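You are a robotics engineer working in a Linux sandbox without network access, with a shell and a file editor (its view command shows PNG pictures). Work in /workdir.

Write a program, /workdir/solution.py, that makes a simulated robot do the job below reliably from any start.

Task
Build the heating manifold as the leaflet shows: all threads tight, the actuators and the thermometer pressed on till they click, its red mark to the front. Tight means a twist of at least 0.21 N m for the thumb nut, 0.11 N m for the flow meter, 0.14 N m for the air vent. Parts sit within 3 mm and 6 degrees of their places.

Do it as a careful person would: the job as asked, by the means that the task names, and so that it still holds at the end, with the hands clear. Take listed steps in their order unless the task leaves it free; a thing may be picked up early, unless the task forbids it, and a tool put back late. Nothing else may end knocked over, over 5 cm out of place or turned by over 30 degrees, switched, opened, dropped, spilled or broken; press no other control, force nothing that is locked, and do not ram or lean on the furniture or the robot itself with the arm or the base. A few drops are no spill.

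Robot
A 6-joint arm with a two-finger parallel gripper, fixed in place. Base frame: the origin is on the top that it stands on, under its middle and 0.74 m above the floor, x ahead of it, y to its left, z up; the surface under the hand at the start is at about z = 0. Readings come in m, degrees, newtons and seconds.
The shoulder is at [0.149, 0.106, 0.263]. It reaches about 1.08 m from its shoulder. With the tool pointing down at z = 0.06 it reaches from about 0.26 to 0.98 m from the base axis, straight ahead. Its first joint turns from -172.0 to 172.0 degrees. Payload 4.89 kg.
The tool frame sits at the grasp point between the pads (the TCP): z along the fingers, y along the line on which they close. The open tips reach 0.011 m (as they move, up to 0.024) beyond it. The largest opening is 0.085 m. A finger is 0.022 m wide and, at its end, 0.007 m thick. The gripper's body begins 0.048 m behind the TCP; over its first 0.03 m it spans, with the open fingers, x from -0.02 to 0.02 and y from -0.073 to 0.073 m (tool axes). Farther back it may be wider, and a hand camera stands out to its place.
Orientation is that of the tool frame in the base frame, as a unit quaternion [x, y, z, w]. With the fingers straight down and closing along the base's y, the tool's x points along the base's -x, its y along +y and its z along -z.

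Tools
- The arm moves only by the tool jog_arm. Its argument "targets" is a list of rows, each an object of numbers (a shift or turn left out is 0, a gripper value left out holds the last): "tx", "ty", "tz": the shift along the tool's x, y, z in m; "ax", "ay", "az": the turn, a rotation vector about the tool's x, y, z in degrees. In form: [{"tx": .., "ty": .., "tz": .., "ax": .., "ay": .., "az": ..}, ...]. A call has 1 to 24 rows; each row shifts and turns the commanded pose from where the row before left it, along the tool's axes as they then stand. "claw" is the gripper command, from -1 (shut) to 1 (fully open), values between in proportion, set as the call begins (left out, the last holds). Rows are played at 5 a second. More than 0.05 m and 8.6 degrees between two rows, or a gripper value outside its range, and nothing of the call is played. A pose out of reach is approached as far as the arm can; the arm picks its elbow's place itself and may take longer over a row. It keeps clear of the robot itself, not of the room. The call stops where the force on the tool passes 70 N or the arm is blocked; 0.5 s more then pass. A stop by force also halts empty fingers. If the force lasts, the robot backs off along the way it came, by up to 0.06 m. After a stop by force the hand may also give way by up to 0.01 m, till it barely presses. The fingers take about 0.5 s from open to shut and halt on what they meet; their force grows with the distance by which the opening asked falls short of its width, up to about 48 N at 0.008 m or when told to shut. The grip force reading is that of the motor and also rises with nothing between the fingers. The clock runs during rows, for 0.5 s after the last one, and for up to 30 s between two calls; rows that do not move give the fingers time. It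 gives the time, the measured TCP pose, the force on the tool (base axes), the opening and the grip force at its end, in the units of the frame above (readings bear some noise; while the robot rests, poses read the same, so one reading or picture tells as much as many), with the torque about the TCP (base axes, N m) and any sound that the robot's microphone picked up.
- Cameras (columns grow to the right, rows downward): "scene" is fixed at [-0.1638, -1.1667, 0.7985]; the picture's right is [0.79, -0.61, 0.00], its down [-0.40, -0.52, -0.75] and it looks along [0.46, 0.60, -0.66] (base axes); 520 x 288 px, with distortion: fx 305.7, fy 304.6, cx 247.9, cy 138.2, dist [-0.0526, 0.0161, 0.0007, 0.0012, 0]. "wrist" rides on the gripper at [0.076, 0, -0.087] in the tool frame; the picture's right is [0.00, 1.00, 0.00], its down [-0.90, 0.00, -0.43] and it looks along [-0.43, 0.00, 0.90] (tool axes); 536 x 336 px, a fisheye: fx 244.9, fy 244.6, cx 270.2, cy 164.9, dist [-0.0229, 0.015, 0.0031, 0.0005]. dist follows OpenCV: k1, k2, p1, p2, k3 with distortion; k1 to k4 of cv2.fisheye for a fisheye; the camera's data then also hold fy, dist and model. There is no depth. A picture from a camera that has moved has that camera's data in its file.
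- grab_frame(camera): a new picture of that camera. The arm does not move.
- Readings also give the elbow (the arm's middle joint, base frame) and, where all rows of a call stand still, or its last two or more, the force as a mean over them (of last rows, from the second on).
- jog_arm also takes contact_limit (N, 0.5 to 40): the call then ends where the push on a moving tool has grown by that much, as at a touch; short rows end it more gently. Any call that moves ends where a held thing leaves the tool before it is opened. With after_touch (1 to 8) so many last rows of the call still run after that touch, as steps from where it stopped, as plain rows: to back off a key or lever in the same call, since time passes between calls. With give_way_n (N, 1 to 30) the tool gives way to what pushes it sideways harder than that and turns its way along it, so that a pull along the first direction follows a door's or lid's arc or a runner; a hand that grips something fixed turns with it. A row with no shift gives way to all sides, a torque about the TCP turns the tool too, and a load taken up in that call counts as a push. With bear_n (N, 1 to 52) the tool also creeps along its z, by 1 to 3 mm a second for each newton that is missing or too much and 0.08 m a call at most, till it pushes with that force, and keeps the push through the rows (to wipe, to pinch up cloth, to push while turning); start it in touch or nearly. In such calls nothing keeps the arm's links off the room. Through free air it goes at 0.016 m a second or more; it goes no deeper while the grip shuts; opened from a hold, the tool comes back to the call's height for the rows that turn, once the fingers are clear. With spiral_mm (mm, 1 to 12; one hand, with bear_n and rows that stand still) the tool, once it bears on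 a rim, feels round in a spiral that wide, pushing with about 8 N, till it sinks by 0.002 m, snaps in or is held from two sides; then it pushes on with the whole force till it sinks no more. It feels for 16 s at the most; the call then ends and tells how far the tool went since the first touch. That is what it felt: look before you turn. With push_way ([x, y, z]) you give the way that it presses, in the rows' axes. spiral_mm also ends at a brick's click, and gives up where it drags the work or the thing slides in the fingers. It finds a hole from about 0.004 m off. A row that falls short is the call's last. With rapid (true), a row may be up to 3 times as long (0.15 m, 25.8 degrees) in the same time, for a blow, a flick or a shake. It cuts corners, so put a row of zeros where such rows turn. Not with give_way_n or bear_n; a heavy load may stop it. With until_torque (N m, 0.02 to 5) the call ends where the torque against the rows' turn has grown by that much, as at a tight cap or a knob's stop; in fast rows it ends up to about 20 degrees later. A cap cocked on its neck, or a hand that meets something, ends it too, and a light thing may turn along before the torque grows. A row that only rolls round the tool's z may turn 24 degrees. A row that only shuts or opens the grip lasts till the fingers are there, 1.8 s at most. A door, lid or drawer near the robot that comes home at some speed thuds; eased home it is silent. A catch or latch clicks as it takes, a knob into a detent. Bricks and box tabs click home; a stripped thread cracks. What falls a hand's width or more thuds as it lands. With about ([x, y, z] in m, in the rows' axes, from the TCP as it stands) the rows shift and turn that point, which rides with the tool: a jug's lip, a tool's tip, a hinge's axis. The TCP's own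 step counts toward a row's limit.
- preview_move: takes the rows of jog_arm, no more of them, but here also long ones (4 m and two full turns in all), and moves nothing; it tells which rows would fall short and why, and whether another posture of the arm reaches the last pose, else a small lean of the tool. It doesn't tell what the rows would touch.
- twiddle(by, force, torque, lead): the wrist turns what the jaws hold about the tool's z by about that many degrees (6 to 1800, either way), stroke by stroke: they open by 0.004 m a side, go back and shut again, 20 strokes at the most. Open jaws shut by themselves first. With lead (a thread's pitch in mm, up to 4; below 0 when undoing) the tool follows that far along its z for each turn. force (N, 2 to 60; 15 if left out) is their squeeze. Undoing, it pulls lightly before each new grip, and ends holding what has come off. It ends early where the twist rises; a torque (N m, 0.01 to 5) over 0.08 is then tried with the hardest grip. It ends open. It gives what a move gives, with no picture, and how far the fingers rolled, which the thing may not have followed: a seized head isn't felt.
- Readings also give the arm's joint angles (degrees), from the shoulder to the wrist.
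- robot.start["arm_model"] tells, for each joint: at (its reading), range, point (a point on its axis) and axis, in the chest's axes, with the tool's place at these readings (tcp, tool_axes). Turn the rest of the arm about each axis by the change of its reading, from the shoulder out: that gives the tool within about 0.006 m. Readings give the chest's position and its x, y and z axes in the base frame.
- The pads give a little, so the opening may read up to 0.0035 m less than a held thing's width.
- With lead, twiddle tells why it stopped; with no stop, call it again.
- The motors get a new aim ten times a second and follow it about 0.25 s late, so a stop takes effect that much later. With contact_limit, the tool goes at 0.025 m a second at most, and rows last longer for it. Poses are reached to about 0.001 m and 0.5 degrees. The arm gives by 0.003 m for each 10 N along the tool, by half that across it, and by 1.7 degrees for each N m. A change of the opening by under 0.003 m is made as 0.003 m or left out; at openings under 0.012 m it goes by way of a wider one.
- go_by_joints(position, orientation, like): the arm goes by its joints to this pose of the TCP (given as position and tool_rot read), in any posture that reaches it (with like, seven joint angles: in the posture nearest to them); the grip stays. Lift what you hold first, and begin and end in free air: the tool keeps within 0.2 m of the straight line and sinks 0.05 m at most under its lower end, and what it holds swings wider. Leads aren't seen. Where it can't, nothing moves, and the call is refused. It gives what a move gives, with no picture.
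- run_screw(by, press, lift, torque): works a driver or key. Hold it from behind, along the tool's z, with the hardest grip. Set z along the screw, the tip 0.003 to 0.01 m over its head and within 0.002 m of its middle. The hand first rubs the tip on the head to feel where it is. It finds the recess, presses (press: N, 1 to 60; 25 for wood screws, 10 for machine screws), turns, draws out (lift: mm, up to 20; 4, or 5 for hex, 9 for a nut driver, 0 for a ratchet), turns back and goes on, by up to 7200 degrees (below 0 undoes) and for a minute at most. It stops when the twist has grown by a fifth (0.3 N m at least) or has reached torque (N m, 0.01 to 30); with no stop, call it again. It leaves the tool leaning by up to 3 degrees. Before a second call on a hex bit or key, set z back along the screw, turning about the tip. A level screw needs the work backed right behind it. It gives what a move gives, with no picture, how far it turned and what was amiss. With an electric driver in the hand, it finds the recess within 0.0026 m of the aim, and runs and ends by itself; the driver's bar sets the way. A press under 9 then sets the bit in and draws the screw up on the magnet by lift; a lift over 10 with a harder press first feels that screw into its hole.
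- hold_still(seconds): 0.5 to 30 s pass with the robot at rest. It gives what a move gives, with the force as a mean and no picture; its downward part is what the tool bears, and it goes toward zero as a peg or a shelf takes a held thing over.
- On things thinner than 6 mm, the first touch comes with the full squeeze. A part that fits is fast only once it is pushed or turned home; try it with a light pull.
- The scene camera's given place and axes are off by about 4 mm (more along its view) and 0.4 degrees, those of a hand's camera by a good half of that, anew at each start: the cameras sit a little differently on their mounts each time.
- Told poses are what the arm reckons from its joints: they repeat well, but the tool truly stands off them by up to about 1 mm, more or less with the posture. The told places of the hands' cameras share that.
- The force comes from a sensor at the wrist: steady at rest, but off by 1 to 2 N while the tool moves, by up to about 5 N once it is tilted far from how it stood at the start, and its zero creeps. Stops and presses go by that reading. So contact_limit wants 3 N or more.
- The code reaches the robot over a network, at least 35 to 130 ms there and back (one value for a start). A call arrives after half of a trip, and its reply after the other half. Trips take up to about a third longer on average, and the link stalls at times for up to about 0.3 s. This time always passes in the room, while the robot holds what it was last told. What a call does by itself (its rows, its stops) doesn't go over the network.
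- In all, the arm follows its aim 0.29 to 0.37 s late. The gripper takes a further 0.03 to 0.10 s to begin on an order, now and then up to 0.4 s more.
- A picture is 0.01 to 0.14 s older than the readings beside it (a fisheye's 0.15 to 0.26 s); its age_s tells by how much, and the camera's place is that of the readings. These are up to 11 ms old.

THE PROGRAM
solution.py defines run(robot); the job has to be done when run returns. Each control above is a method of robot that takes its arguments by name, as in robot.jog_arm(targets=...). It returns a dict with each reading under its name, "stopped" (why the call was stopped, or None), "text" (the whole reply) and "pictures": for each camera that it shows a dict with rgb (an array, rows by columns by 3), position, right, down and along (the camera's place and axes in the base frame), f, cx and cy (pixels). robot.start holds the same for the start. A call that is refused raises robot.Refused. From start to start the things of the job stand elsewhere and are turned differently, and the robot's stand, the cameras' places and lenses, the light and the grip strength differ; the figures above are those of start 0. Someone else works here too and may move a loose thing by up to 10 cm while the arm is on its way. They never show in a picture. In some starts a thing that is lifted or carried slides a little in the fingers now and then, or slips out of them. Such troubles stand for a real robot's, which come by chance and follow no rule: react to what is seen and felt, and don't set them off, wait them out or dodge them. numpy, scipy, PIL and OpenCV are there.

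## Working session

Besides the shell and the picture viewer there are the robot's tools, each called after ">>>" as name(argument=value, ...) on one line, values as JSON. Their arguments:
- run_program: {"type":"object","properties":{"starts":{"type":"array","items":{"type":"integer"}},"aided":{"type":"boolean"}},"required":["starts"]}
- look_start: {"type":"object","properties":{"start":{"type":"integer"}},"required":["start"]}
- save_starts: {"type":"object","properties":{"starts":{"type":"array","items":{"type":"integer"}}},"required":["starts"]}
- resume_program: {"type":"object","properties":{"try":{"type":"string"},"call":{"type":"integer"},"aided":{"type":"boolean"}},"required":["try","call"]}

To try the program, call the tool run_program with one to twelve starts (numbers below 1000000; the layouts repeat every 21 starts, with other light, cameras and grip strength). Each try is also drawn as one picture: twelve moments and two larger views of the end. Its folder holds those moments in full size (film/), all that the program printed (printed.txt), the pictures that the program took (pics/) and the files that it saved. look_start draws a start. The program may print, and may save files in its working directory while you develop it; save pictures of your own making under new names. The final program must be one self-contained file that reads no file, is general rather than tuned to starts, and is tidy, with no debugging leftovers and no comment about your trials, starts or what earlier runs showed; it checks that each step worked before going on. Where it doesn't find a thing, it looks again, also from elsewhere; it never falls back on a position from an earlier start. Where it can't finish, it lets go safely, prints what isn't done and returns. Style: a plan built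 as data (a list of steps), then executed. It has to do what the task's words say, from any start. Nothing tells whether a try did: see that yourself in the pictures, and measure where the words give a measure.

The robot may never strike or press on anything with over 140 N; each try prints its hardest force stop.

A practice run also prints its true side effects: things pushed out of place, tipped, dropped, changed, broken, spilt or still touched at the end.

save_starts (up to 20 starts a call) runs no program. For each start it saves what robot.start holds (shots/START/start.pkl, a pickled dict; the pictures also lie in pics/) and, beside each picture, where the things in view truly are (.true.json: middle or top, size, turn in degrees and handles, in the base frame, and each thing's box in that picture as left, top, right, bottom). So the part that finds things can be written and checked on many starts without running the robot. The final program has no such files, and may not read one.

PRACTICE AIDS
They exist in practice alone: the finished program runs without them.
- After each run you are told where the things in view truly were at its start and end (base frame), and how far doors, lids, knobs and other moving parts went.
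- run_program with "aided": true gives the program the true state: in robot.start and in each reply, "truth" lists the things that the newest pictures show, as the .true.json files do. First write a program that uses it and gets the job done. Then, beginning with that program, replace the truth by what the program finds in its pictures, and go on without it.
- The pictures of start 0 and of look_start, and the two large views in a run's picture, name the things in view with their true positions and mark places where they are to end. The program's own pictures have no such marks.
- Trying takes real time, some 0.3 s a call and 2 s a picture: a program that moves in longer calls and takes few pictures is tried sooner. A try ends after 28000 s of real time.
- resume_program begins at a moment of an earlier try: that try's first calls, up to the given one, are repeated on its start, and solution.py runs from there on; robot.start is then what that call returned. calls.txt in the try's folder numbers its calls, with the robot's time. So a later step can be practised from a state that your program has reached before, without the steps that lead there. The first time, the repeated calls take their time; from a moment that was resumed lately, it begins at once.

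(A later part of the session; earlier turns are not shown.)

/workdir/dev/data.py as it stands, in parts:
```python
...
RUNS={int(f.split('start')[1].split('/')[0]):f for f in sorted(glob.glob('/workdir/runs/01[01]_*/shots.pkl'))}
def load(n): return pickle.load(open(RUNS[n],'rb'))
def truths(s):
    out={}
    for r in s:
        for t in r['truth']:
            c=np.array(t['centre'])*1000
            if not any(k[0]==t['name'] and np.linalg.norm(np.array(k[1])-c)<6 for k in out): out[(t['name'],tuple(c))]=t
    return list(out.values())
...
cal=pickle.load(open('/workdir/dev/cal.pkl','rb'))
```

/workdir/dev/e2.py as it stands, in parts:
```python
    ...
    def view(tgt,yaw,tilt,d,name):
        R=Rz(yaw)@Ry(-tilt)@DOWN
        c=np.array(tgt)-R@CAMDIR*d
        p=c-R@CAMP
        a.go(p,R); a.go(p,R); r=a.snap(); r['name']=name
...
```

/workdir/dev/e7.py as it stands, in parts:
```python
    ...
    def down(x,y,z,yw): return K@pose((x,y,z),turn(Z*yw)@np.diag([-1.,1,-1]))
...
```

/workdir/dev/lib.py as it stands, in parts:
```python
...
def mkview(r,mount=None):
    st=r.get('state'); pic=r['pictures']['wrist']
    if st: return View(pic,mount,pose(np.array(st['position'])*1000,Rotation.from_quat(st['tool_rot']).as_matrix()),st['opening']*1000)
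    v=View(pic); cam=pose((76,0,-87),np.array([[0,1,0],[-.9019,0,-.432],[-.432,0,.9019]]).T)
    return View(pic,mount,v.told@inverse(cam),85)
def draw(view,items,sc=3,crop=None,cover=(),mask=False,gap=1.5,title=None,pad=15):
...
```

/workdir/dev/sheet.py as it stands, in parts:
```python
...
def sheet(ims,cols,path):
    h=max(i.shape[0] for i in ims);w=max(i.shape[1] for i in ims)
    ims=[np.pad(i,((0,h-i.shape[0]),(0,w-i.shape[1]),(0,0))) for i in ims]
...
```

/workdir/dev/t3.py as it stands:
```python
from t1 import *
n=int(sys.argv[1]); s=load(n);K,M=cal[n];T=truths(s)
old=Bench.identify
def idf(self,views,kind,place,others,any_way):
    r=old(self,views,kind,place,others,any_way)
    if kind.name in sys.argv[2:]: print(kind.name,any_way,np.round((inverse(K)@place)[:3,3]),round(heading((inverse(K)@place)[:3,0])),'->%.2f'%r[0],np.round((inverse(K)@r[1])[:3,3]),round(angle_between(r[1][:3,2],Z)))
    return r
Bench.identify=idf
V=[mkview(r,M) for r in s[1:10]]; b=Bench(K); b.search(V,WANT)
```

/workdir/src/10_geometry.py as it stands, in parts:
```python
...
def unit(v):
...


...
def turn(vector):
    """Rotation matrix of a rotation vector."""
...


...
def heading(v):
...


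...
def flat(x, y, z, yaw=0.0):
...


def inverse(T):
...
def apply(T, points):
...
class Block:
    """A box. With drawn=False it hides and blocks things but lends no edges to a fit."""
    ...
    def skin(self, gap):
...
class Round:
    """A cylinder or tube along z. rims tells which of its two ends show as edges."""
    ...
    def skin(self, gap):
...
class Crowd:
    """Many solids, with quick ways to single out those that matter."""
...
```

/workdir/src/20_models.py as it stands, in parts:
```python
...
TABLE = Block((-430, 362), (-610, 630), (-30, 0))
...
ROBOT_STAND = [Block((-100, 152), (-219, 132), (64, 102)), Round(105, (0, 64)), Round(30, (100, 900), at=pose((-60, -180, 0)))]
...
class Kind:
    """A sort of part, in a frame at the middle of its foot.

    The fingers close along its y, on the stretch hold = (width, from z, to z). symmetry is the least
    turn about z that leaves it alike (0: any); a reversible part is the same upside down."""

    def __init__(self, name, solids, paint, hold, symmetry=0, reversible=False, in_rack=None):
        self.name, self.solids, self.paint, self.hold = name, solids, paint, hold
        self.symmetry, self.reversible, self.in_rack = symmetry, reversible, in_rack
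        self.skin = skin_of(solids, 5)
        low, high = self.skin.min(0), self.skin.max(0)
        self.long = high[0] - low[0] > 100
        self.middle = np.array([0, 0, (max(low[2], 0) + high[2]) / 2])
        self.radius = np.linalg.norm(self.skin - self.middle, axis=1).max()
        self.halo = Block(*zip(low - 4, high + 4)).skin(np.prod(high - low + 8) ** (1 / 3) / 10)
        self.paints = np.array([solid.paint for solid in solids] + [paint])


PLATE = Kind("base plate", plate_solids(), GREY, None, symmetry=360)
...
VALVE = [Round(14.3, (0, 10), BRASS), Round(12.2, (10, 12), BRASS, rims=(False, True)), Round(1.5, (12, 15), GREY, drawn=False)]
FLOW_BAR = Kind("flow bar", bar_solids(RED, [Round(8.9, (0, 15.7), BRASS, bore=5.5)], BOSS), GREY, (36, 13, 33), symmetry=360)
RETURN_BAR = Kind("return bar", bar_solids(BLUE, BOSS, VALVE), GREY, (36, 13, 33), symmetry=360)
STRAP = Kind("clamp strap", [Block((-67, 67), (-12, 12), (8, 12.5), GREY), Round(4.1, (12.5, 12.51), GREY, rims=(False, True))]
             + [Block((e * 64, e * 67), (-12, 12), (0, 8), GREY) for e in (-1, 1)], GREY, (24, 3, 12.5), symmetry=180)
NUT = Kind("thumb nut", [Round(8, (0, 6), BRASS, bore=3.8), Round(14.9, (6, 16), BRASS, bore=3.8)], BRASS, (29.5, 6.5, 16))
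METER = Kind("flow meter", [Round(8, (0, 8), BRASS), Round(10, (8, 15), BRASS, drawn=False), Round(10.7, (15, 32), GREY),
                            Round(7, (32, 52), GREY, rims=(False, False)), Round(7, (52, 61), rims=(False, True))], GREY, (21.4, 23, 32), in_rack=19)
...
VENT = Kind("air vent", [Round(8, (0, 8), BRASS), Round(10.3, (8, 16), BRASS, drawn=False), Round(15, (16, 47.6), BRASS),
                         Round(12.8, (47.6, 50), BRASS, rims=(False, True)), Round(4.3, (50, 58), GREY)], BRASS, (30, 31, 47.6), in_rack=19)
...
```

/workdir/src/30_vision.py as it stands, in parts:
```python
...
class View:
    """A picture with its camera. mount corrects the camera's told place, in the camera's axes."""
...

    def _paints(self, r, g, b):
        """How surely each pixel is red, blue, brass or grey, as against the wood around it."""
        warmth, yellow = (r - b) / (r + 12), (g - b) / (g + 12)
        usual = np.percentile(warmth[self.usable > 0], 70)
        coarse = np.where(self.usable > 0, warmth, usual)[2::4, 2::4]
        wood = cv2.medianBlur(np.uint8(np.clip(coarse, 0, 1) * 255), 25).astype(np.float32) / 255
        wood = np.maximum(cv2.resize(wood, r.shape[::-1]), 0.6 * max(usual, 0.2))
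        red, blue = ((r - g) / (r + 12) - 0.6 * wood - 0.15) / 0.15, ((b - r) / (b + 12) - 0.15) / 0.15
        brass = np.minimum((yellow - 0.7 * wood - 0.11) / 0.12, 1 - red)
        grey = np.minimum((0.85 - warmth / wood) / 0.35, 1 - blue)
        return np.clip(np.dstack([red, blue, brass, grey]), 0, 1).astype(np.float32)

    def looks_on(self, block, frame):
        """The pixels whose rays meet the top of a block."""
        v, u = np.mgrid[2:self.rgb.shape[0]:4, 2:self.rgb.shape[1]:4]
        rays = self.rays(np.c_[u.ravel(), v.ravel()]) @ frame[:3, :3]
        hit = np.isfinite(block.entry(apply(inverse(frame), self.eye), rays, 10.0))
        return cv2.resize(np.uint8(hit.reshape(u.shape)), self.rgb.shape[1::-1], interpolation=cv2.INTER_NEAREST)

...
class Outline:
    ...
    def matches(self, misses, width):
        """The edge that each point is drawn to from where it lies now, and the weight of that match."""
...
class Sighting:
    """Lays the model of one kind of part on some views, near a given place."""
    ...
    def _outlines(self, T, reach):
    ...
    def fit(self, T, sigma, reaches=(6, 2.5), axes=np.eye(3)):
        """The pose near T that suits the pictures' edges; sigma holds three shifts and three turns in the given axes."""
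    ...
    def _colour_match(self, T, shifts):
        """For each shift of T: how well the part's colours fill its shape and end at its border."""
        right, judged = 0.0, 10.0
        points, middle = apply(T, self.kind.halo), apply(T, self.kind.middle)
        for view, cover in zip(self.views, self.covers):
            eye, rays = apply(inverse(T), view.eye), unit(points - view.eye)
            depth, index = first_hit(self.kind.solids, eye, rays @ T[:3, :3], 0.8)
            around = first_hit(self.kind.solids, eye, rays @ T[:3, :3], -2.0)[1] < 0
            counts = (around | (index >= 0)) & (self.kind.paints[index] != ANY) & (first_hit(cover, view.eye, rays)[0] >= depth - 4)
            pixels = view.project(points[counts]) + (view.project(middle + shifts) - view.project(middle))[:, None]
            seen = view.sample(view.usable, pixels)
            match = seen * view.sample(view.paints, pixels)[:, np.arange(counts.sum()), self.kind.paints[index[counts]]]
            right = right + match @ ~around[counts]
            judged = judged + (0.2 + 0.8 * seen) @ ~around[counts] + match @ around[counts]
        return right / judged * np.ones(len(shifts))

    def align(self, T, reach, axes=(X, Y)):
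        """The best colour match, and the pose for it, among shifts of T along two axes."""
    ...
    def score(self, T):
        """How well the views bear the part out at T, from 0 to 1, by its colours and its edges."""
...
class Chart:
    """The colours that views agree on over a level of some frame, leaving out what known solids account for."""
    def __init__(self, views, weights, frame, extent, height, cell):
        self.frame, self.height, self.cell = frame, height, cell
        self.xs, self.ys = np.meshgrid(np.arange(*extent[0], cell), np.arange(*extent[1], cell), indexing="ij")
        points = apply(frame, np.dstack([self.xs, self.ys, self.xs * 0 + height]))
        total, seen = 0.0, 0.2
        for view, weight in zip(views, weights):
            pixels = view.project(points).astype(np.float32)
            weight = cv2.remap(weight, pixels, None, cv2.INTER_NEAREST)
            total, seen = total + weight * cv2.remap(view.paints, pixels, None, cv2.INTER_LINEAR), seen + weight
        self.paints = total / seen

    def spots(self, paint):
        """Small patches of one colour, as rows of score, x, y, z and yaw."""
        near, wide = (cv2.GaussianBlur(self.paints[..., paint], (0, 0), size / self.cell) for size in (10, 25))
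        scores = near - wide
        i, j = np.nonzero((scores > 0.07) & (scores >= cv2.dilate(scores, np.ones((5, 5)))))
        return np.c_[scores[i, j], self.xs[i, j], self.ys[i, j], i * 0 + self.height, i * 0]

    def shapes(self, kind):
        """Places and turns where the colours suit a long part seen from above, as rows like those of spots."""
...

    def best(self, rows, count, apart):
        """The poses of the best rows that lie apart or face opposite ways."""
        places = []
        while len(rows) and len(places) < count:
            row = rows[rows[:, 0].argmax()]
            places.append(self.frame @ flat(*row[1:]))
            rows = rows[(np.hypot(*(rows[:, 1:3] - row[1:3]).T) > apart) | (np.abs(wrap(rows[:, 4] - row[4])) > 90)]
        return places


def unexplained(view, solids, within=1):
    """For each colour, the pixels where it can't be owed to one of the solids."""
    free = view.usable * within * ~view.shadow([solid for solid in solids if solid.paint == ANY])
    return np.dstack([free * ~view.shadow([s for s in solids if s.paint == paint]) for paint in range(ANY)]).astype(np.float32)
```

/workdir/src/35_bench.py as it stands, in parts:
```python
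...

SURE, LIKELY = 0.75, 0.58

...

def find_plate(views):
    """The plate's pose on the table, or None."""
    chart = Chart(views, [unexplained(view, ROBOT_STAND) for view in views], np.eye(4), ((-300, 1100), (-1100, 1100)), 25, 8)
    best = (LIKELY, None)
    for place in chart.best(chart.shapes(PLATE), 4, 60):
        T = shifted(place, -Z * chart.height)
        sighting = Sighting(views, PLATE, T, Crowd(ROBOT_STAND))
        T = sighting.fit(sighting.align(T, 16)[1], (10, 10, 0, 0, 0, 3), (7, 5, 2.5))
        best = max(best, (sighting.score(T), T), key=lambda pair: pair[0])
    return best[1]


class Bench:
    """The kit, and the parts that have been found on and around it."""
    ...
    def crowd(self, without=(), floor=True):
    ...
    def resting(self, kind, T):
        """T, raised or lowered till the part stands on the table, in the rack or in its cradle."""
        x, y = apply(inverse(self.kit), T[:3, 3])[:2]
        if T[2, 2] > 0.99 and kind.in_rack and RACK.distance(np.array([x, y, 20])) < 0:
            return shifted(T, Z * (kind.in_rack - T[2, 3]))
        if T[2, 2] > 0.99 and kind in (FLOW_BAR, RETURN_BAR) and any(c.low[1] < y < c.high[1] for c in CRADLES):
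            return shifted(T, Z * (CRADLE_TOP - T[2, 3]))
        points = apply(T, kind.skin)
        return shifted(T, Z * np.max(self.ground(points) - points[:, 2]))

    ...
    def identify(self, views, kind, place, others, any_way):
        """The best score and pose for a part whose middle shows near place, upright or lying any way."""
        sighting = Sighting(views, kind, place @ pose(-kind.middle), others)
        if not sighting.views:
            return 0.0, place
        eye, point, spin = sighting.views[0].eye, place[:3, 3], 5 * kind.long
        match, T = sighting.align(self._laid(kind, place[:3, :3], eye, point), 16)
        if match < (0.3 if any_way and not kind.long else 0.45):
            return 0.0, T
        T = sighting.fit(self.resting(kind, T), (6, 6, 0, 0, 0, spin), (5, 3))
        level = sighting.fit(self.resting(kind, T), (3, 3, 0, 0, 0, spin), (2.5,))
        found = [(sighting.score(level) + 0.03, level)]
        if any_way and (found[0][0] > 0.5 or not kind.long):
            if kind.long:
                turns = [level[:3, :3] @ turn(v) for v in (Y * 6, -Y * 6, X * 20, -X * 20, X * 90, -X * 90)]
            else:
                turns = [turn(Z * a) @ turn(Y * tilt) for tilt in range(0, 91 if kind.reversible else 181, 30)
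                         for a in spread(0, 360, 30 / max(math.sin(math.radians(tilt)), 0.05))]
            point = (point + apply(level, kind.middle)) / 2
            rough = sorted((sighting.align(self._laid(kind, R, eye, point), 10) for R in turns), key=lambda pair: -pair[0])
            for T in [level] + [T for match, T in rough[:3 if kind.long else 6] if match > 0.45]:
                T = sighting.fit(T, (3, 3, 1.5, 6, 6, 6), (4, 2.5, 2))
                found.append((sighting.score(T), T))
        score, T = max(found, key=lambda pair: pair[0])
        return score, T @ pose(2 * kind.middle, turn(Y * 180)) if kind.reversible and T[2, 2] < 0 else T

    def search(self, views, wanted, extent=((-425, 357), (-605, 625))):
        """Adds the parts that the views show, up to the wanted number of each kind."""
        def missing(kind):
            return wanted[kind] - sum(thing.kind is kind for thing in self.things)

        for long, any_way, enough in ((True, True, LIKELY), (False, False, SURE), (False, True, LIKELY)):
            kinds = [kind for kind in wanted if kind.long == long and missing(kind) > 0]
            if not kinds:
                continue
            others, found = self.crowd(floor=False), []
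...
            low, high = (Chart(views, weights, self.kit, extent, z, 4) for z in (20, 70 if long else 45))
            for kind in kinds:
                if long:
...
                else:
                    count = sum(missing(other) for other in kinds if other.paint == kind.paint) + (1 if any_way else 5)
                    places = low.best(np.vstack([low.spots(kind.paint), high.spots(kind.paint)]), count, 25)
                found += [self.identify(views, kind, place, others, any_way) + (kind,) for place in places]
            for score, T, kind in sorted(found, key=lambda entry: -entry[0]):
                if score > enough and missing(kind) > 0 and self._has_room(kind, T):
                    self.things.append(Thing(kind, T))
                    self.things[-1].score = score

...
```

```bash
cd /workdir/dev && cat > t2.py <<'E'
from t1 import *
def parts(S,T):
    e=np.concatenate([[0.0]*3]+[o.matches(np.zeros(len(o.points)),0.7)[1] for o in S._outlines(T,2)]).mean()
    return '%.2f/%.2f'%(2*S.score(T)-e,e)
def both(v,k,Q,sc,pad=6):
    a=draw(v,[(k.solids,Q)],sc=sc,crop='auto',gap=2.5,pad=pad); w=copy.copy(v); w.rgb=np.uint8(np.clip(v.paints@np.array([[255,0,0],[0,0,255],[220,220,0],[150,150,150]]),0,255))
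    return np.hstack([a,draw(w,[(k.solids,Q)],sc=sc,crop='auto',gap=2.5,pad=pad)])
if __name__=='__main__':
  ims=[]
  for n in (0,1,4,18):
    s=load(n);K,M=cal[n];T=truths(s); V=[mkview(r,M) for r in s[1:10]]; b=Bench(K); o=b.crowd(floor=False); out=[]
    for k,P in [(METER,K@flat(x,-195,19)) for x in(-120,0)]+[(VENT,K@flat(60,-195,19))]:
        S=Sighting(V,k,P,o); Q=S.fit(P,(3,3,0,0,0,3*k.long),(4,2.5)); out.append('%s %s'%(k.name[:6],parts(S,Q)))
        if k is METER: ims+=[both(v,k,Q,3.5) for v in S.views]
    print(n,out)
  sheet(ims,4,'../v/s0.png')
E
python t2.py; python t3.py 4 'clamp strap';python t3.py 6 'clamp strap'; python -c "
from t1 import *
for n in (4,6): print([(np.round(apply(inverse(cal[n][0]),np.array(t['centre'])*1000)),t['yaw'],t['tilt']) for t in truths(load(n)) if t['name'] in('clamp strap','adapter ring')])"
```

```text
0 ['flow m 0.58/0.72', 'flow m 0.63/0.77', 'air ve 0.77/0.63']
1 ['flow m 0.52/0.67', 'flow m 0.59/0.71', 'air ve 0.76/0.58']
4 ['flow m 0.48/0.74', 'flow m 0.60/0.73', 'air ve 0.71/0.66']
18 ['flow m 0.45/0.64', 'flow m 0.52/0.65', 'air ve 0.82/0.56']
clamp strap True [-85. 407.  20.] 0 ->0.86 [-83. 405.  12.] 0
clamp strap True [-85. 403.  20.] 174 ->0.86 [-83. 405.  12.] 0
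clamp strap True [-125.  403.   20.] 0 ->0.59 [-107.  405.   12.] 0
clamp strap True [-41. 407.  20.] 0 ->0.60 [-53. 405.  12.] 0
clamp strap True [ -93. -429.   20.] 78 ->0.50 [ -97. -452.   12.] 0
clamp strap True [-125.  407.   20.] 174 ->0.59 [-108.  405.   12.] 0
clamp strap True [-85. 403.  20.] 0 ->0.88 [-84. 405.  12.] 0
clamp strap True [-85. 403.  20.] 174 ->0.88 [-84. 405.  12.] 0
clamp strap True [-101. -437.   20.] 78 ->0.50 [ -97. -435.   12.] 0
clamp strap True [-125.  407.   20.] 0 ->0.60 [-107.  404.   12.] 0
clamp strap True [-45. 407.  20.] 0 ->0.62 [-57. 405.  12.] 0
clamp strap True [-125.  407.   20.] 174 ->0.60 [-107.  404.   12.] 0
[(array([-83., 405.,  19.]), -90.0, 0), (array([111., 430.,  13.]), -130.0, 6), (array([-175., -248.,   17.]), 35.0, 33), (array([  -1., -327.,   18.]), -90.0, 0), (array([ 127., -322.,   18.]), 131.0, 0)]
[(array([-83., 405.,  19.]), -90.0, 0), (array([ 82., 430.,  19.]), 99.0, 0), (array([-219.,  -45.,    6.]), -66.0, 0), (array([ 179., -367.,   14.]), 163.0, 26), (array([  90., -327.,   18.]), -90.0, 0)]
```

View /workdir/v/s0.png

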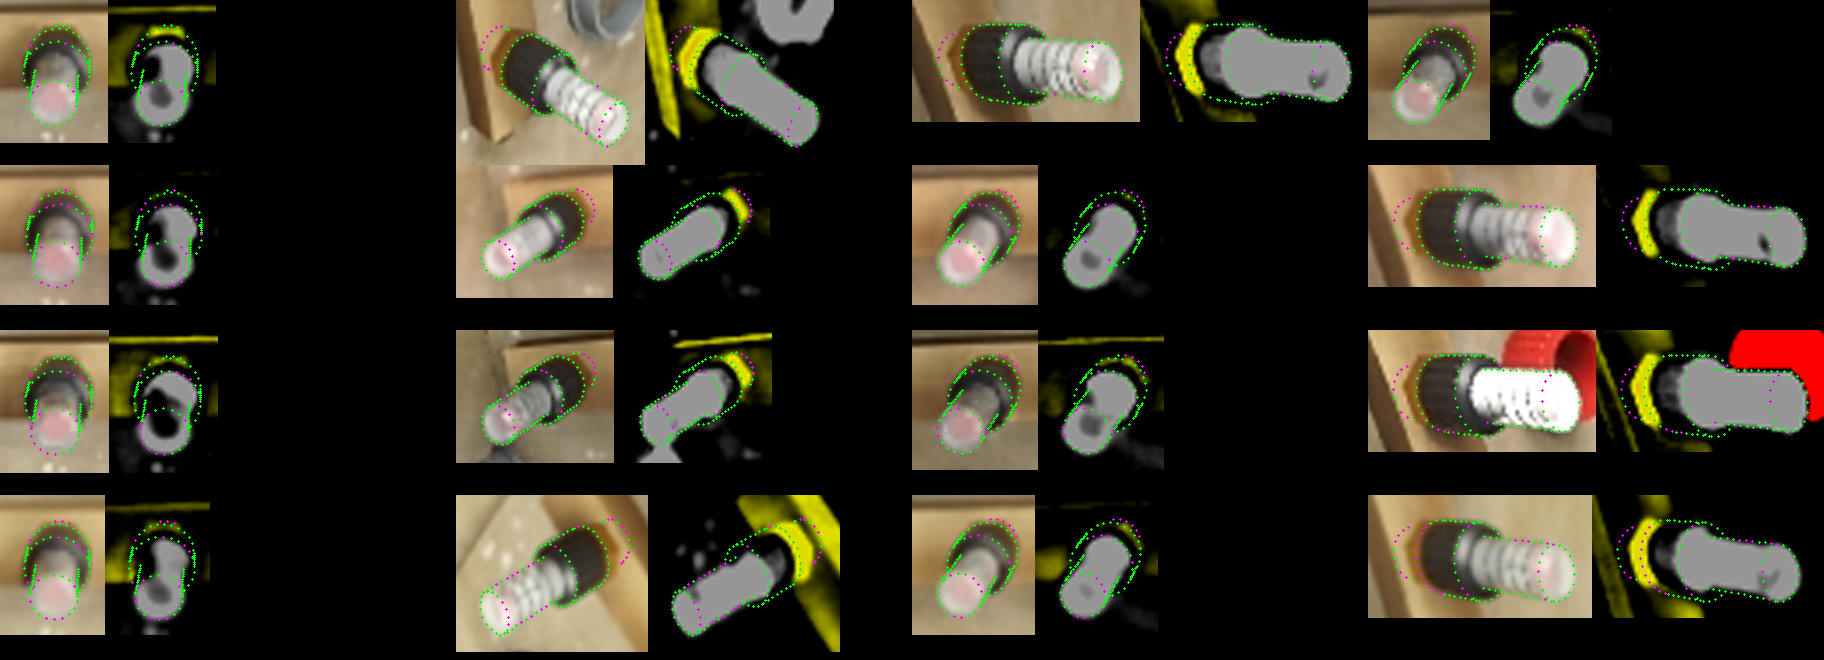

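```bash
cd /workdir && python - <<'E'
p='src/30_vision.py'; s=open(p).read()
a=s.index('    def _paints'); b=s.index('    def looks_on')
s=s[:a]+'''    def _usual(self, image, share):
        """What an image of values from 0 to 1 mostly is around each pixel, but at least a share of what it is on wood."""
        wood = max(np.percentile(image[self.usable > 0], 70), 0.2)
        coarse = np.where(self.usable > 0, image, wood)[2::4, 2::4]
        around = cv2.medianBlur(np.uint8(np.clip(coarse, 0, 1) * 255), 25).astype(np.float32) / 255
        return np.maximum(cv2.resize(around, image.shape[::-1]), share * wood)

    def _paints(self, r, g, b):
        """How surely each pixel is red, blue, brass or grey (white and black too), as against the wood around it."""
        warmth, light = (r - b) / (r + 12), r / 255
        wood = self._usual(warmth, 0.6)
        red = np.clip(((r - g) / (r + 12) - 0.6 * wood - 0.15) / 0.15, 0, 1)
        blue = np.clip(((b - r) / (b + 12) - 0.15) / 0.15, 0, 1)
        brass = np.clip(((g - b) / (g + 12) - 0.7 * wood - 0.11) / 0.12, 0, 1 - red)
        grey = np.maximum((0.85 - warmth / wood) / 0.35, (0.55 - light / self._usual(light, 0.2)) / 0.15)
        return np.dstack([red, blue, brass, np.clip(grey, 0, (1 - red - brass) * (1 - blue))]).astype(np.float32)

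'''+s[b:]
a=s.index('    def best(self'); b=s.index('def unexplained')
s=s[:a]+'''    def best(self, rows, count, length=25, width=25):
        """The poses of the best rows, no two within that length and width of each other."""
        places = []
        while len(rows) and len(places) < count:
            row = rows[rows[:, 0].argmax()]
            places.append(self.frame @ flat(*row[1:]))
            rows = rows[np.any(np.abs((rows[:, 1:3] - row[1:3]) @ turn(Z * row[4])[:2, :2]) > (length, width), axis=1)]
        return places


'''+s[b:]
s=s.replace("points, middle = apply(T, self.kind.halo), apply(T, self.kind.middle)","points, middle = apply(T, self.kind.probes), apply(T, self.kind.middle)")
open(p,'w').write(s)
p='src/20_models.py'; s=open(p).read()
s=s.replace('''        self.paints = np.array''','''        marks = [s for s in solids if s.paint in (RED, BLUE) and s.paint != paint]
        self.probes = np.vstack([self.halo] + [apply(s.at, (s.low + s.high) / 4 + s.skin(12) / 2) for s in marks])
        self.paints = np.array''')
s=s.replace('Kind("flow meter", [Round(8, (0, 8), BRASS), ','Kind("flow meter", [Round(8, (0, 8), BRASS, drawn=False), ')
open(p,'w').write(s)
p='src/35_bench.py'; s=open(p).read()
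s=s.replace("for place in chart.best(chart.shapes(PLATE), 4, 60):","for place in both_ways(PLATE, chart.best(chart.shapes(PLATE), 3, 80, 80)):")
s=s.replace("places = low.best((low if kind is STRAP else high).shapes(kind), 2 * missing(kind) + 2, 40)","places = both_ways(kind, low.best((low if kind is STRAP else high).shapes(kind), missing(kind) + 1, kind.radius))")
s=s.replace("count, 25)","count)")
s=s.replace('''def find_plate''','''def both_ways(kind, places):
    return places + [place @ flat(0, 0, 0, 180) for place in places if kind.symmetry == 360]


def find_plate''')
open(p,'w').write(s)
E
cd dev && sed -i 's/print(n,.plate.*$/print(n,"plate",None if P is None else np.round(np.r_[(inverse(K)@P)[:2,3],heading((inverse(K)@P)[:3,0])],1),"%.1f %.1f"%(t1-t0,time.time()-t1),len(b.things),[k.name for k in WANT if sum(t.kind is k for t in b.things)<WANT[k]],"min",[(k.name[:7],round(float(min([t.score for t in b.things if t.kind is k]+[1])),2)) for k in (FLOW_BAR,METER,VENT)]," | ".join(x for x in report(b,T) if not(x[-2:] in("d0","d1","d2") or " t0" in x[-3:])))/' t1.py;  python t1.py 0 4 9 15 1 2 & cd /workdir/dev; sleep 1; python t1.py 3 6 7 11 17 18 19 > /tmp/o2; wait; cat /tmp/o2
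```

```text
0 plate [-1.1 -2.1 -0. ] 0.7 7.2 19 ['flow meter'] min [('flow ba', 0.65), ('flow me', 0.77), ('air ven', 0.73)] clamp  0.82 d2 t7/6 | thumb  0.72 d8 t24/18
4 plate [-3.5  2.3  0. ] 1.2 11.6 16 ['clamp strap', 'flow meter', 'adapter ring'] min [('flow ba', 0.71), ('flow me', 0.8), ('air ven', 0.72)] lock r 0.81 d1 t30/29 | thumb  0.77 d2 t67/68 | adapte 0.74 d2 t34/33
9 plate [-2.6 -3.8  0. ] 0.6 11.3 18 ['clamp strap', 'flow meter'] min [('flow ba', 0.58), ('flow me', 0.75), ('air ven', 0.73)] clamp  0.84 d1 t5/5 | lock r 0.82 d3 t90/90
15 plate [-4.3 -3.8  0. ] 1.0 9.8 19 ['valve actuator'] min [('flow ba', 0.65), ('flow me', 0.82), ('air ven', 0.71)] clamp  0.81 d1 t7/5 | clamp  0.79 d1 t10/5 | lock r 0.87 d1 t90/90
1 plate [-0.1  4.6 -0. ] 1.0 9.4 18 ['flow meter', 'adapter ring'] min [('flow ba', 0.58), ('flow me', 0.74), ('air ven', 0.7)] clamp  0.69 d1 t8/5 | fbar 0.58 d19 | lock r 0.83 d2 t88/90
2 plate [-3.2 -1.4 -0.2] 1.0 11.6 20 [] min [('flow ba', 0.7), ('flow me', 0.69), ('air ven', 0.72)] clamp  0.78 d6 t0/5 | flow m 0.69 d1 t2/0 | adapte 0.67 d1 t27/23
3 plate [-2.1 -1.4 -0. ] 1.4 7.7 17 ['clamp strap', 'adapter ring'] min [('flow ba', 0.65), ('flow me', 0.79), ('air ven', 0.75)] lock r 0.83 d2 t88/90
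6 plate [1.3 0.9 0.3] 0.9 6.9 18 ['clamp strap', 'adapter ring'] min [('flow ba', 0.66), ('flow me', 0.78), ('air ven', 0.76)] lock r 0.83 d0 t34/33 | adapte 0.77 d4 t29/26
7 plate [-3.  -1.3 -0.2] 0.5 8.4 18 ['flow meter', 'adapter ring'] min [('flow ba', 0.63), ('flow me', 0.75), ('air ven', 0.73)] clamp  0.81 d1 t4/8
11 plate [-2.   2.5 -0.2] 1.4 8.6 20 [] min [('flow ba', 0.68), ('flow me', 0.68), ('air ven', 0.76)] clamp  0.79 d6 t0/5 | thumb  0.78 d5 t59/58 | adapte 0.78 d1 t31/29
17 plate [-0.2 -1.5  0.2] 1.0 8.9 19 ['flow meter'] min [('flow ba', 0.66), ('flow me', 0.8), ('air ven', 0.71)] clamp  0.74 d1 t7/5 | lock r 0.86 d1 t88/90 | adapte 0.68 d3 t23/18
18 plate None 0.7 10.0 20 [] min [('flow ba', 0.61), ('flow me', 0.69), ('air ven', 0.73)] clamp  0.78 d2 t7/5 | lock r 0.80 d2 t87/90 | flow m 0.73 [   0 -195   50] t3 | lock r 0.65 d2 t86/90
19 plate [-1.2 -2.3 -0.1] 0.9 8.8 19 ['adapter ring'] min [('flow ba', 0.65), ('flow me', 0.74), ('air ven', 0.7)] clamp  0.80 d1 t8/5 | flow m 0.76 [   0 -195   49] t2 | thumb  0.61 d3 t91/90
```

```bash
cd /workdir/dev && cat > t4.py <<'E'
from t1 import *
ims=[]
for n in map(int,sys.argv[1:]):
    s=load(n);K,M=cal[n]; V=[mkview(r,M) for r in s[1:10]]; b=Bench(K); others=b.crowd(floor=False)
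    W=[unexplained(v,others.solids,v.looks_on(TABLE,K)) for v in V]
    for z in (20,45):
        c=Chart(V,W,K,((-425,357),(-605,625)),z,4); im=cv2.resize(np.uint8(np.clip(c.paints@np.array([[0,0,255],[255,0,0],[0,220,220],[200,200,200]]),0,255)),None,fx=2,fy=2)
        for p in c.spots(GREY): cv2.circle(im,(int((p[2]+605)/2),int((p[1]+425)/2)),int(p[0]*30),(0,255,0),1)
        ims.append(im)
sheet(ims,2,'../v/s0.png')
E
python t4.py 4 3 9
```

```text
(no output)
```

View /workdir/v/s0.png

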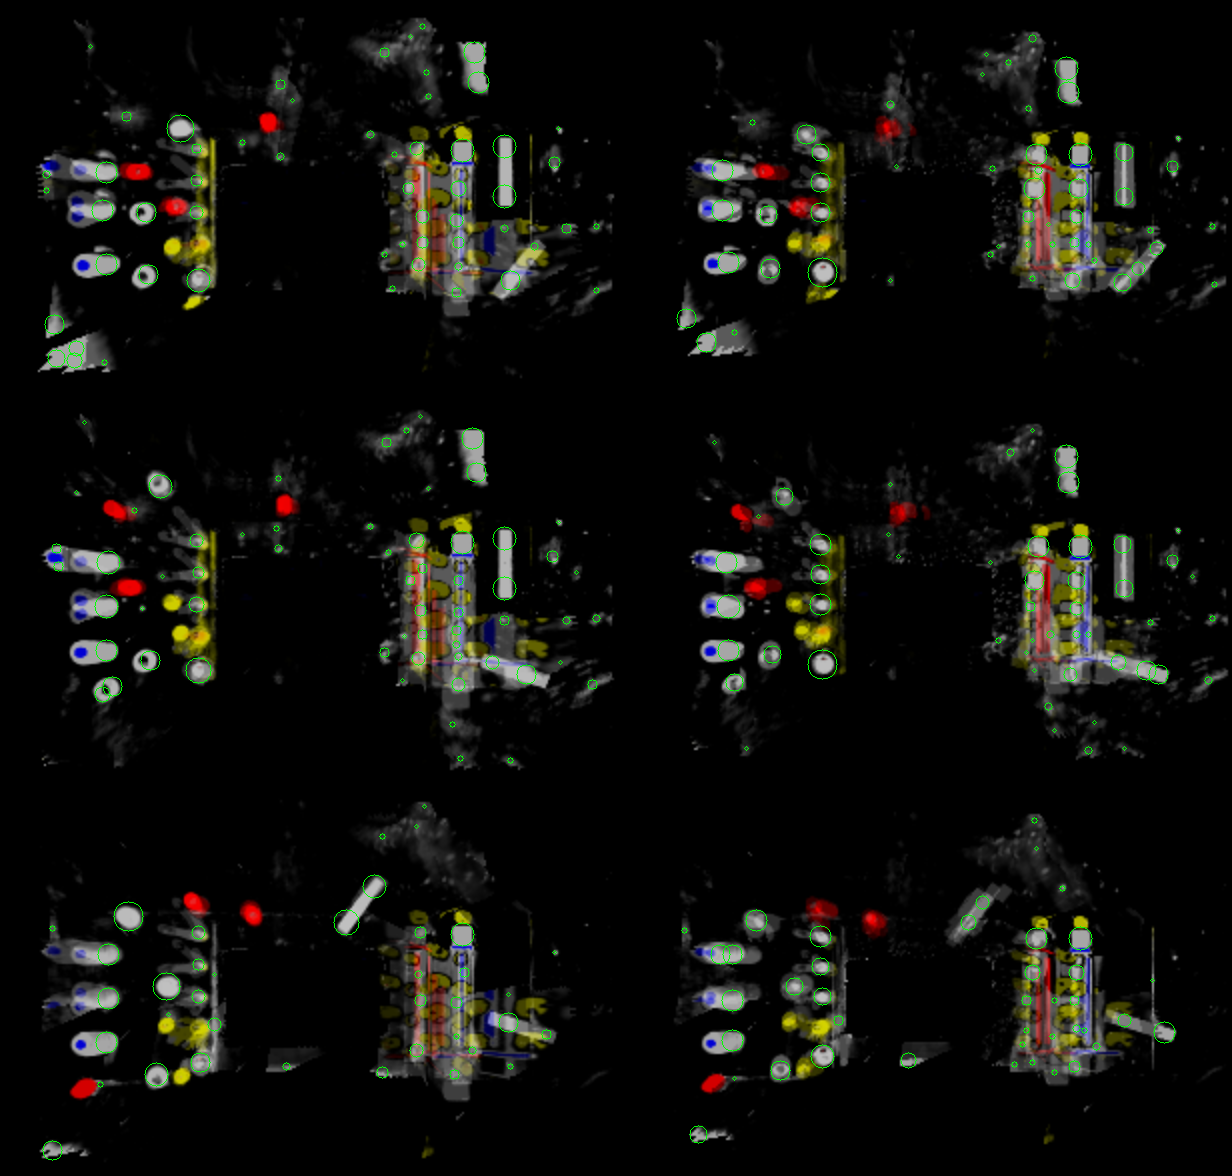

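```bash
cd /workdir && python - <<'E'
p='src/30_vision.py'; s=open(p).read()
s=s.replace('''        total, seen = 0.0, 0.2
''','''        total, seen = 0.0, 0.01
''')
s=s.replace('''            weight = cv2.remap(weight, pixels, None, cv2.INTER_NEAREST)
''','''            steep = unit(np.float32(view.eye - points))[..., 2:] ** 5
            weight = cv2.remap(weight, pixels, None, cv2.INTER_NEAREST) * steep
''')
s=s.replace("(scores > 0.07)","(scores > 0.1)")
open(p,'w').write(s)
p='src/35_bench.py'; s=open(p).read()
a=s.index('        for long, any_way, enough in'); b=s.index('            for score, T, kind in sorted(found')
s=s[:a]+'''        small = [kind for kind in wanted if not kind.long]
        for kinds, any_way, enough in ((BARS, True, LIKELY), ((STRAP,), True, LIKELY), (small, False, SURE), (small, True, LIKELY)):
            kinds = [kind for kind in kinds if kind in wanted and missing(kind) > 0]
            if not kinds:
                continue
            others, found = self.crowd(floor=False), []
            weights = [unexplained(view, others.solids, view.looks_on(TABLE, self.kit)) for view in views]
            charts = [Chart(views, weights, self.kit, extent, z, 4) for z in ((70,) if kinds[0] in BARS else (20, 45))]
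            for kind in kinds:
                if kind.long:
                    places = both_ways(kind, charts[0].best(charts[0].shapes(kind), missing(kind) + 2, kind.radius))
                else:
                    count = sum(missing(other) for other in kinds if other.paint == kind.paint) + (2 if any_way else 14)
                    places = charts[0].best(np.vstack([chart.spots(kind.paint) for chart in charts]), count)
                found += [self.identify(views, kind, place, others, any_way) + (kind,) for place in places]
'''+s[b:]
s=s.replace("kind in (FLOW_BAR, RETURN_BAR)","kind in BARS").replace("SURE, LIKELY = 0.75, 0.58","SURE, LIKELY = 0.7, 0.55").replace("else 0.45):","else 0.5):")
s=s.replace("best = (LIKELY, None)","best = (0.5, None)")
open(p,'w').write(s)
p='src/20_models.py'; s=open(p).read()
s=s.replace('STRAP = Kind','BARS = (FLOW_BAR, RETURN_BAR)\nSTRAP = Kind')
open(p,'w').write(s)
E
cd dev;  python t1.py 0 4 9 15 1 2 & cd /workdir/dev; sleep 1; python t1.py 3 6 7 11 17 18 19 > /tmp/o2; wait; cat /tmp/o2; python t3.py 1 'flow bar'
```

```text
0 plate [-1.1 -2.1 -0. ] 0.7 7.4 20 [] min [('flow ba', 0.65), ('flow me', 0.74), ('air ven', 0.73)] clamp  0.82 d2 t7/6 | thumb  0.72 d8 t24/18
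4 plate [-3.5  2.3  0. ] 1.4 7.9 20 [] min [('flow ba', 0.71), ('flow me', 0.74), ('air ven', 0.72)] clamp  0.79 d1 t7/6 | lock r 0.81 d1 t30/29 | thumb  0.77 d2 t67/68 | adapte 0.76 d2 t34/33
9 plate [-2.6 -3.8  0. ] 0.8 6.6 20 [] min [('flow ba', 0.62), ('flow me', 0.71), ('air ven', 0.73)] clamp  0.85 d2 t8/5 | clamp  0.84 d1 t5/5 | lock r 0.72 d5 t0/90
15 plate [-4.3 -3.8  0. ] 1.0 10.2 20 [] min [('flow ba', 0.65), ('flow me', 0.82), ('air ven', 0.71)] clamp  0.80 d3 t9/5 | clamp  0.79 d1 t10/5 | lock r 0.86 d1 t90/90
1 plate [-0.1  4.6 -0. ] 1.2 6.5 20 [] min [('flow ba', 0.58), ('flow me', 0.73), ('air ven', 0.7)] fbar 0.58 d19 | clamp  0.81 d1 t6/5 | lock r 0.83 d2 t88/90
2 plate [-3.2 -1.4 -0.2] 1.0 8.3 20 [] min [('flow ba', 0.65), ('flow me', 0.72), ('air ven', 0.72)] fbar 0.65 d18 | clamp  0.78 d6 t0/5 | adapte 0.67 d1 t27/23
3 plate [-2.1 -1.4 -0. ] 1.3 6.9 20 [] min [('flow ba', 0.65), ('flow me', 0.79), ('air ven', 0.72)] clamp  0.78 d6 t0/5 | lock r 0.83 d2 t88/90
6 plate [1.3 0.9 0.3] 1.1 7.1 20 [] min [('flow ba', 0.66), ('flow me', 0.78), ('air ven', 0.75)] lock r 0.83 d0 t34/33 | adapte 0.77 d4 t29/26
7 plate [-3.  -1.3 -0.2] 0.9 6.5 20 [] min [('flow ba', 0.63), ('flow me', 0.74), ('air ven', 0.73)] clamp  0.81 d1 t4/8
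11 plate [-2.   2.5 -0.2] 1.4 9.5 20 [] min [('flow ba', 0.68), ('flow me', 0.68), ('air ven', 0.76)] clamp  0.79 d6 t0/5 | thumb  0.78 d5 t59/58 | adapte 0.78 d1 t31/29
17 plate [-0.2 -1.5  0.2] 1.4 7.8 20 [] min [('flow ba', 0.66), ('flow me', 0.72), ('air ven', 0.71)] clamp  0.74 d1 t7/5 | lock r 0.86 d1 t88/90 | adapte 0.68 d3 t23/18
18 plate None 0.6 7.4 20 [] min [('flow ba', 0.61), ('flow me', 0.71), ('air ven', 0.73)] clamp  0.78 d2 t7/5 | lock r 0.80 d2 t87/90 | lock r 0.65 d2 t86/90
19 plate [-1.2 -2.3 -0.1] 0.8 7.7 20 [] min [('flow ba', 0.65), ('flow me', 0.74), ('air ven', 0.7)] clamp  0.80 d1 t8/5 | thumb  0.60 d3 t92/90
flow bar True [  3. 327.  70.] 180 ->0.55 [  5. 324.  35.] 0
flow bar True [  7. 251.  70.] 180 ->0.57 [  8. 245.  36.] 0
flow bar True [111. 431.  70.] 96 ->0.00 [119. 432.  30.] 0
flow bar True [  3. 327.  70.] 0 ->0.54 [  4. 324.  35.] 0
flow bar True [  7. 251.  70.] 0 ->0.58 [  7. 245.  35.] 0
flow bar True [111. 431.  70.] -84 ->0.00 [119. 432.  30.] 0
```

```bash
cd /workdir && python - <<'E'
p='src/20_models.py'; s=open(p).read()
s=s.replace('''        marks = [s for s in solids if s.paint in (RED, BLUE) and s.paint != paint]
        self.probes = np.vstack([self.halo] + [apply(s.at, (s.low + s.high) / 4 + s.skin(12) / 2) for s in marks])
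''','''        self.probes = np.vstack([self.halo] + [apply(s.at, (s.low + s.high) / 4 + s.skin(12) / 2) for s in solids if s.paint in (RED, BLUE)]
                                + [mark.skin(3) for mark in marks])
''').replace("in_rack=None):","in_rack=None, marks=()):")
s=s.replace('''turn about z that leaves it alike (0: any); a reversible part is the same upside down."""''','''turn about z that leaves it alike (0: any); a reversible part is the same upside down. marks are
    regions whose colour tells which way round it lies."""''')
s=s.replace("GREY, (36, 13, 33), symmetry=360)","GREY, (36, 13, 33), symmetry=360, marks=UNION)")
s=s.replace("FLOW_BAR = Kind","UNION = [Block((146, 158), (-7, 7), (14, 24))]\nFLOW_BAR = Kind")
open(p,'w').write(s)
E
cd dev; cat > t5.py <<'E'
from t1 import *
from t2 import both,parts
ims=[]
for n in sorted(RUNS):
    s=load(n);K,M=cal[n]; st=pickle.load(open(f'/workdir/shots/{n}/start.pkl','rb')); o=[]
    for V in ([mkview(s[0])],[View(st['pictures']['scene'])]):
        P=find_plate(V); S=Sighting(V,PLATE,K,Crowd(ROBOT_STAND)); Q=S.fit(S.align(K,8)[1],(10,10,0,0,0,3),(5,2.5))
        o+=[None if P is None else np.round(np.r_[(inverse(K)@P)[:2,3],heading((inverse(K)@P)[:3,0])],1),parts(S,Q),parts(S,Q@flat(0,0,0,180))]
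        if n in(18,4): ims.append(both(V[0],PLATE,Q,3,10))
    print(n,*o)
sheet(ims,2,'../v/s0.png')
E
python t5.py; python t3.py 1 'flow bar' 'return bar'
```

```text
0 [-1.1 -2.1 -0. ] 0.77/0.75 0.59/0.75 [3.2 9.5 0.5] 0.72/0.67 0.64/0.67
1 [-0.1  4.6 -0. ] 0.75/0.67 0.57/0.67 [ -7.1 -13.2   0. ] 0.70/0.67 0.69/0.67
2 [-3.2 -1.4 -0.2] 0.77/0.69 0.57/0.69 [-4.8  3.7 -0.3] 0.72/0.71 0.67/0.71
3 [-2.1 -1.4 -0. ] 0.75/0.69 0.57/0.69 [4.8 4.4 0.6] 0.70/0.60 0.69/0.60
4 [-3.5  2.3  0. ] 0.79/0.75 0.60/0.75 [-13.5  -6.4   0.6] 0.72/0.74 0.63/0.74
6 [1.3 0.9 0.3] 0.77/0.74 0.59/0.74 [-7.9  7.3  0.7] 0.71/0.66 0.69/0.66
7 [-3.  -1.3 -0.2] 0.77/0.72 0.59/0.72 [-0.8 -0.8  0.8] 0.65/0.71 0.64/0.71
9 [-2.6 -3.8  0. ] 0.75/0.66 0.59/0.66 [-4.1  2.5  0.1] 0.71/0.75 0.63/0.75
11 [-2.   2.5 -0.2] 0.77/0.75 0.56/0.75 [-1.3 -5.  -0.1] 0.71/0.71 0.65/0.71
15 [-4.3 -3.8  0. ] 0.78/0.69 0.59/0.69 [ 2.   2.5 -0. ] 0.75/0.72 0.62/0.72
17 [-0.2 -1.5  0.2] 0.76/0.75 0.58/0.75 [ 1.1 11.1 -0.4] 0.69/0.75 0.67/0.75
18 None 0.70/0.56 0.63/0.56 [ 5.  -8.1 -3. ] 0.69/0.65 0.68/0.65
19 [-1.2 -2.3 -0.1] 0.79/0.69 0.60/0.69 None 0.60/0.59 0.59/0.59
flow bar True [  3. 327.  70.] 180 ->0.57 [  5. 324.  35.] 0
flow bar True [  7. 251.  70.] 180 ->0.58 [  8. 245.  36.] 0
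flow bar True [111. 431.  70.] 96 ->0.00 [119. 432.  30.] 0
flow bar True [  3. 327.  70.] 0 ->0.00 [  4. 326.  35.] 0
flow bar True [  7. 251.  70.] 0 ->0.53 [  7. 245.  35.] 0
flow bar True [111. 431.  70.] -84 ->0.00 [119. 436.  30.] 0
return bar True [  3. 331.  70.] 180 ->0.66 [  8. 324.  35.] 0
return bar True [  7. 239.  70.] 0 ->0.00 [  8. 243.  35.] 0
return bar True [111. 431.  70.] 96 ->0.00 [119. 431.  30.] 0
return bar True [  3. 331.  70.] 0 ->0.56 [  7. 324.  35.] 0
return bar True [  7. 239.  70.] 180 ->0.50 [  8. 245.  35.] 0
return bar True [111. 431.  70.] -84 ->0.00 [119. 435.  30.] 0
```

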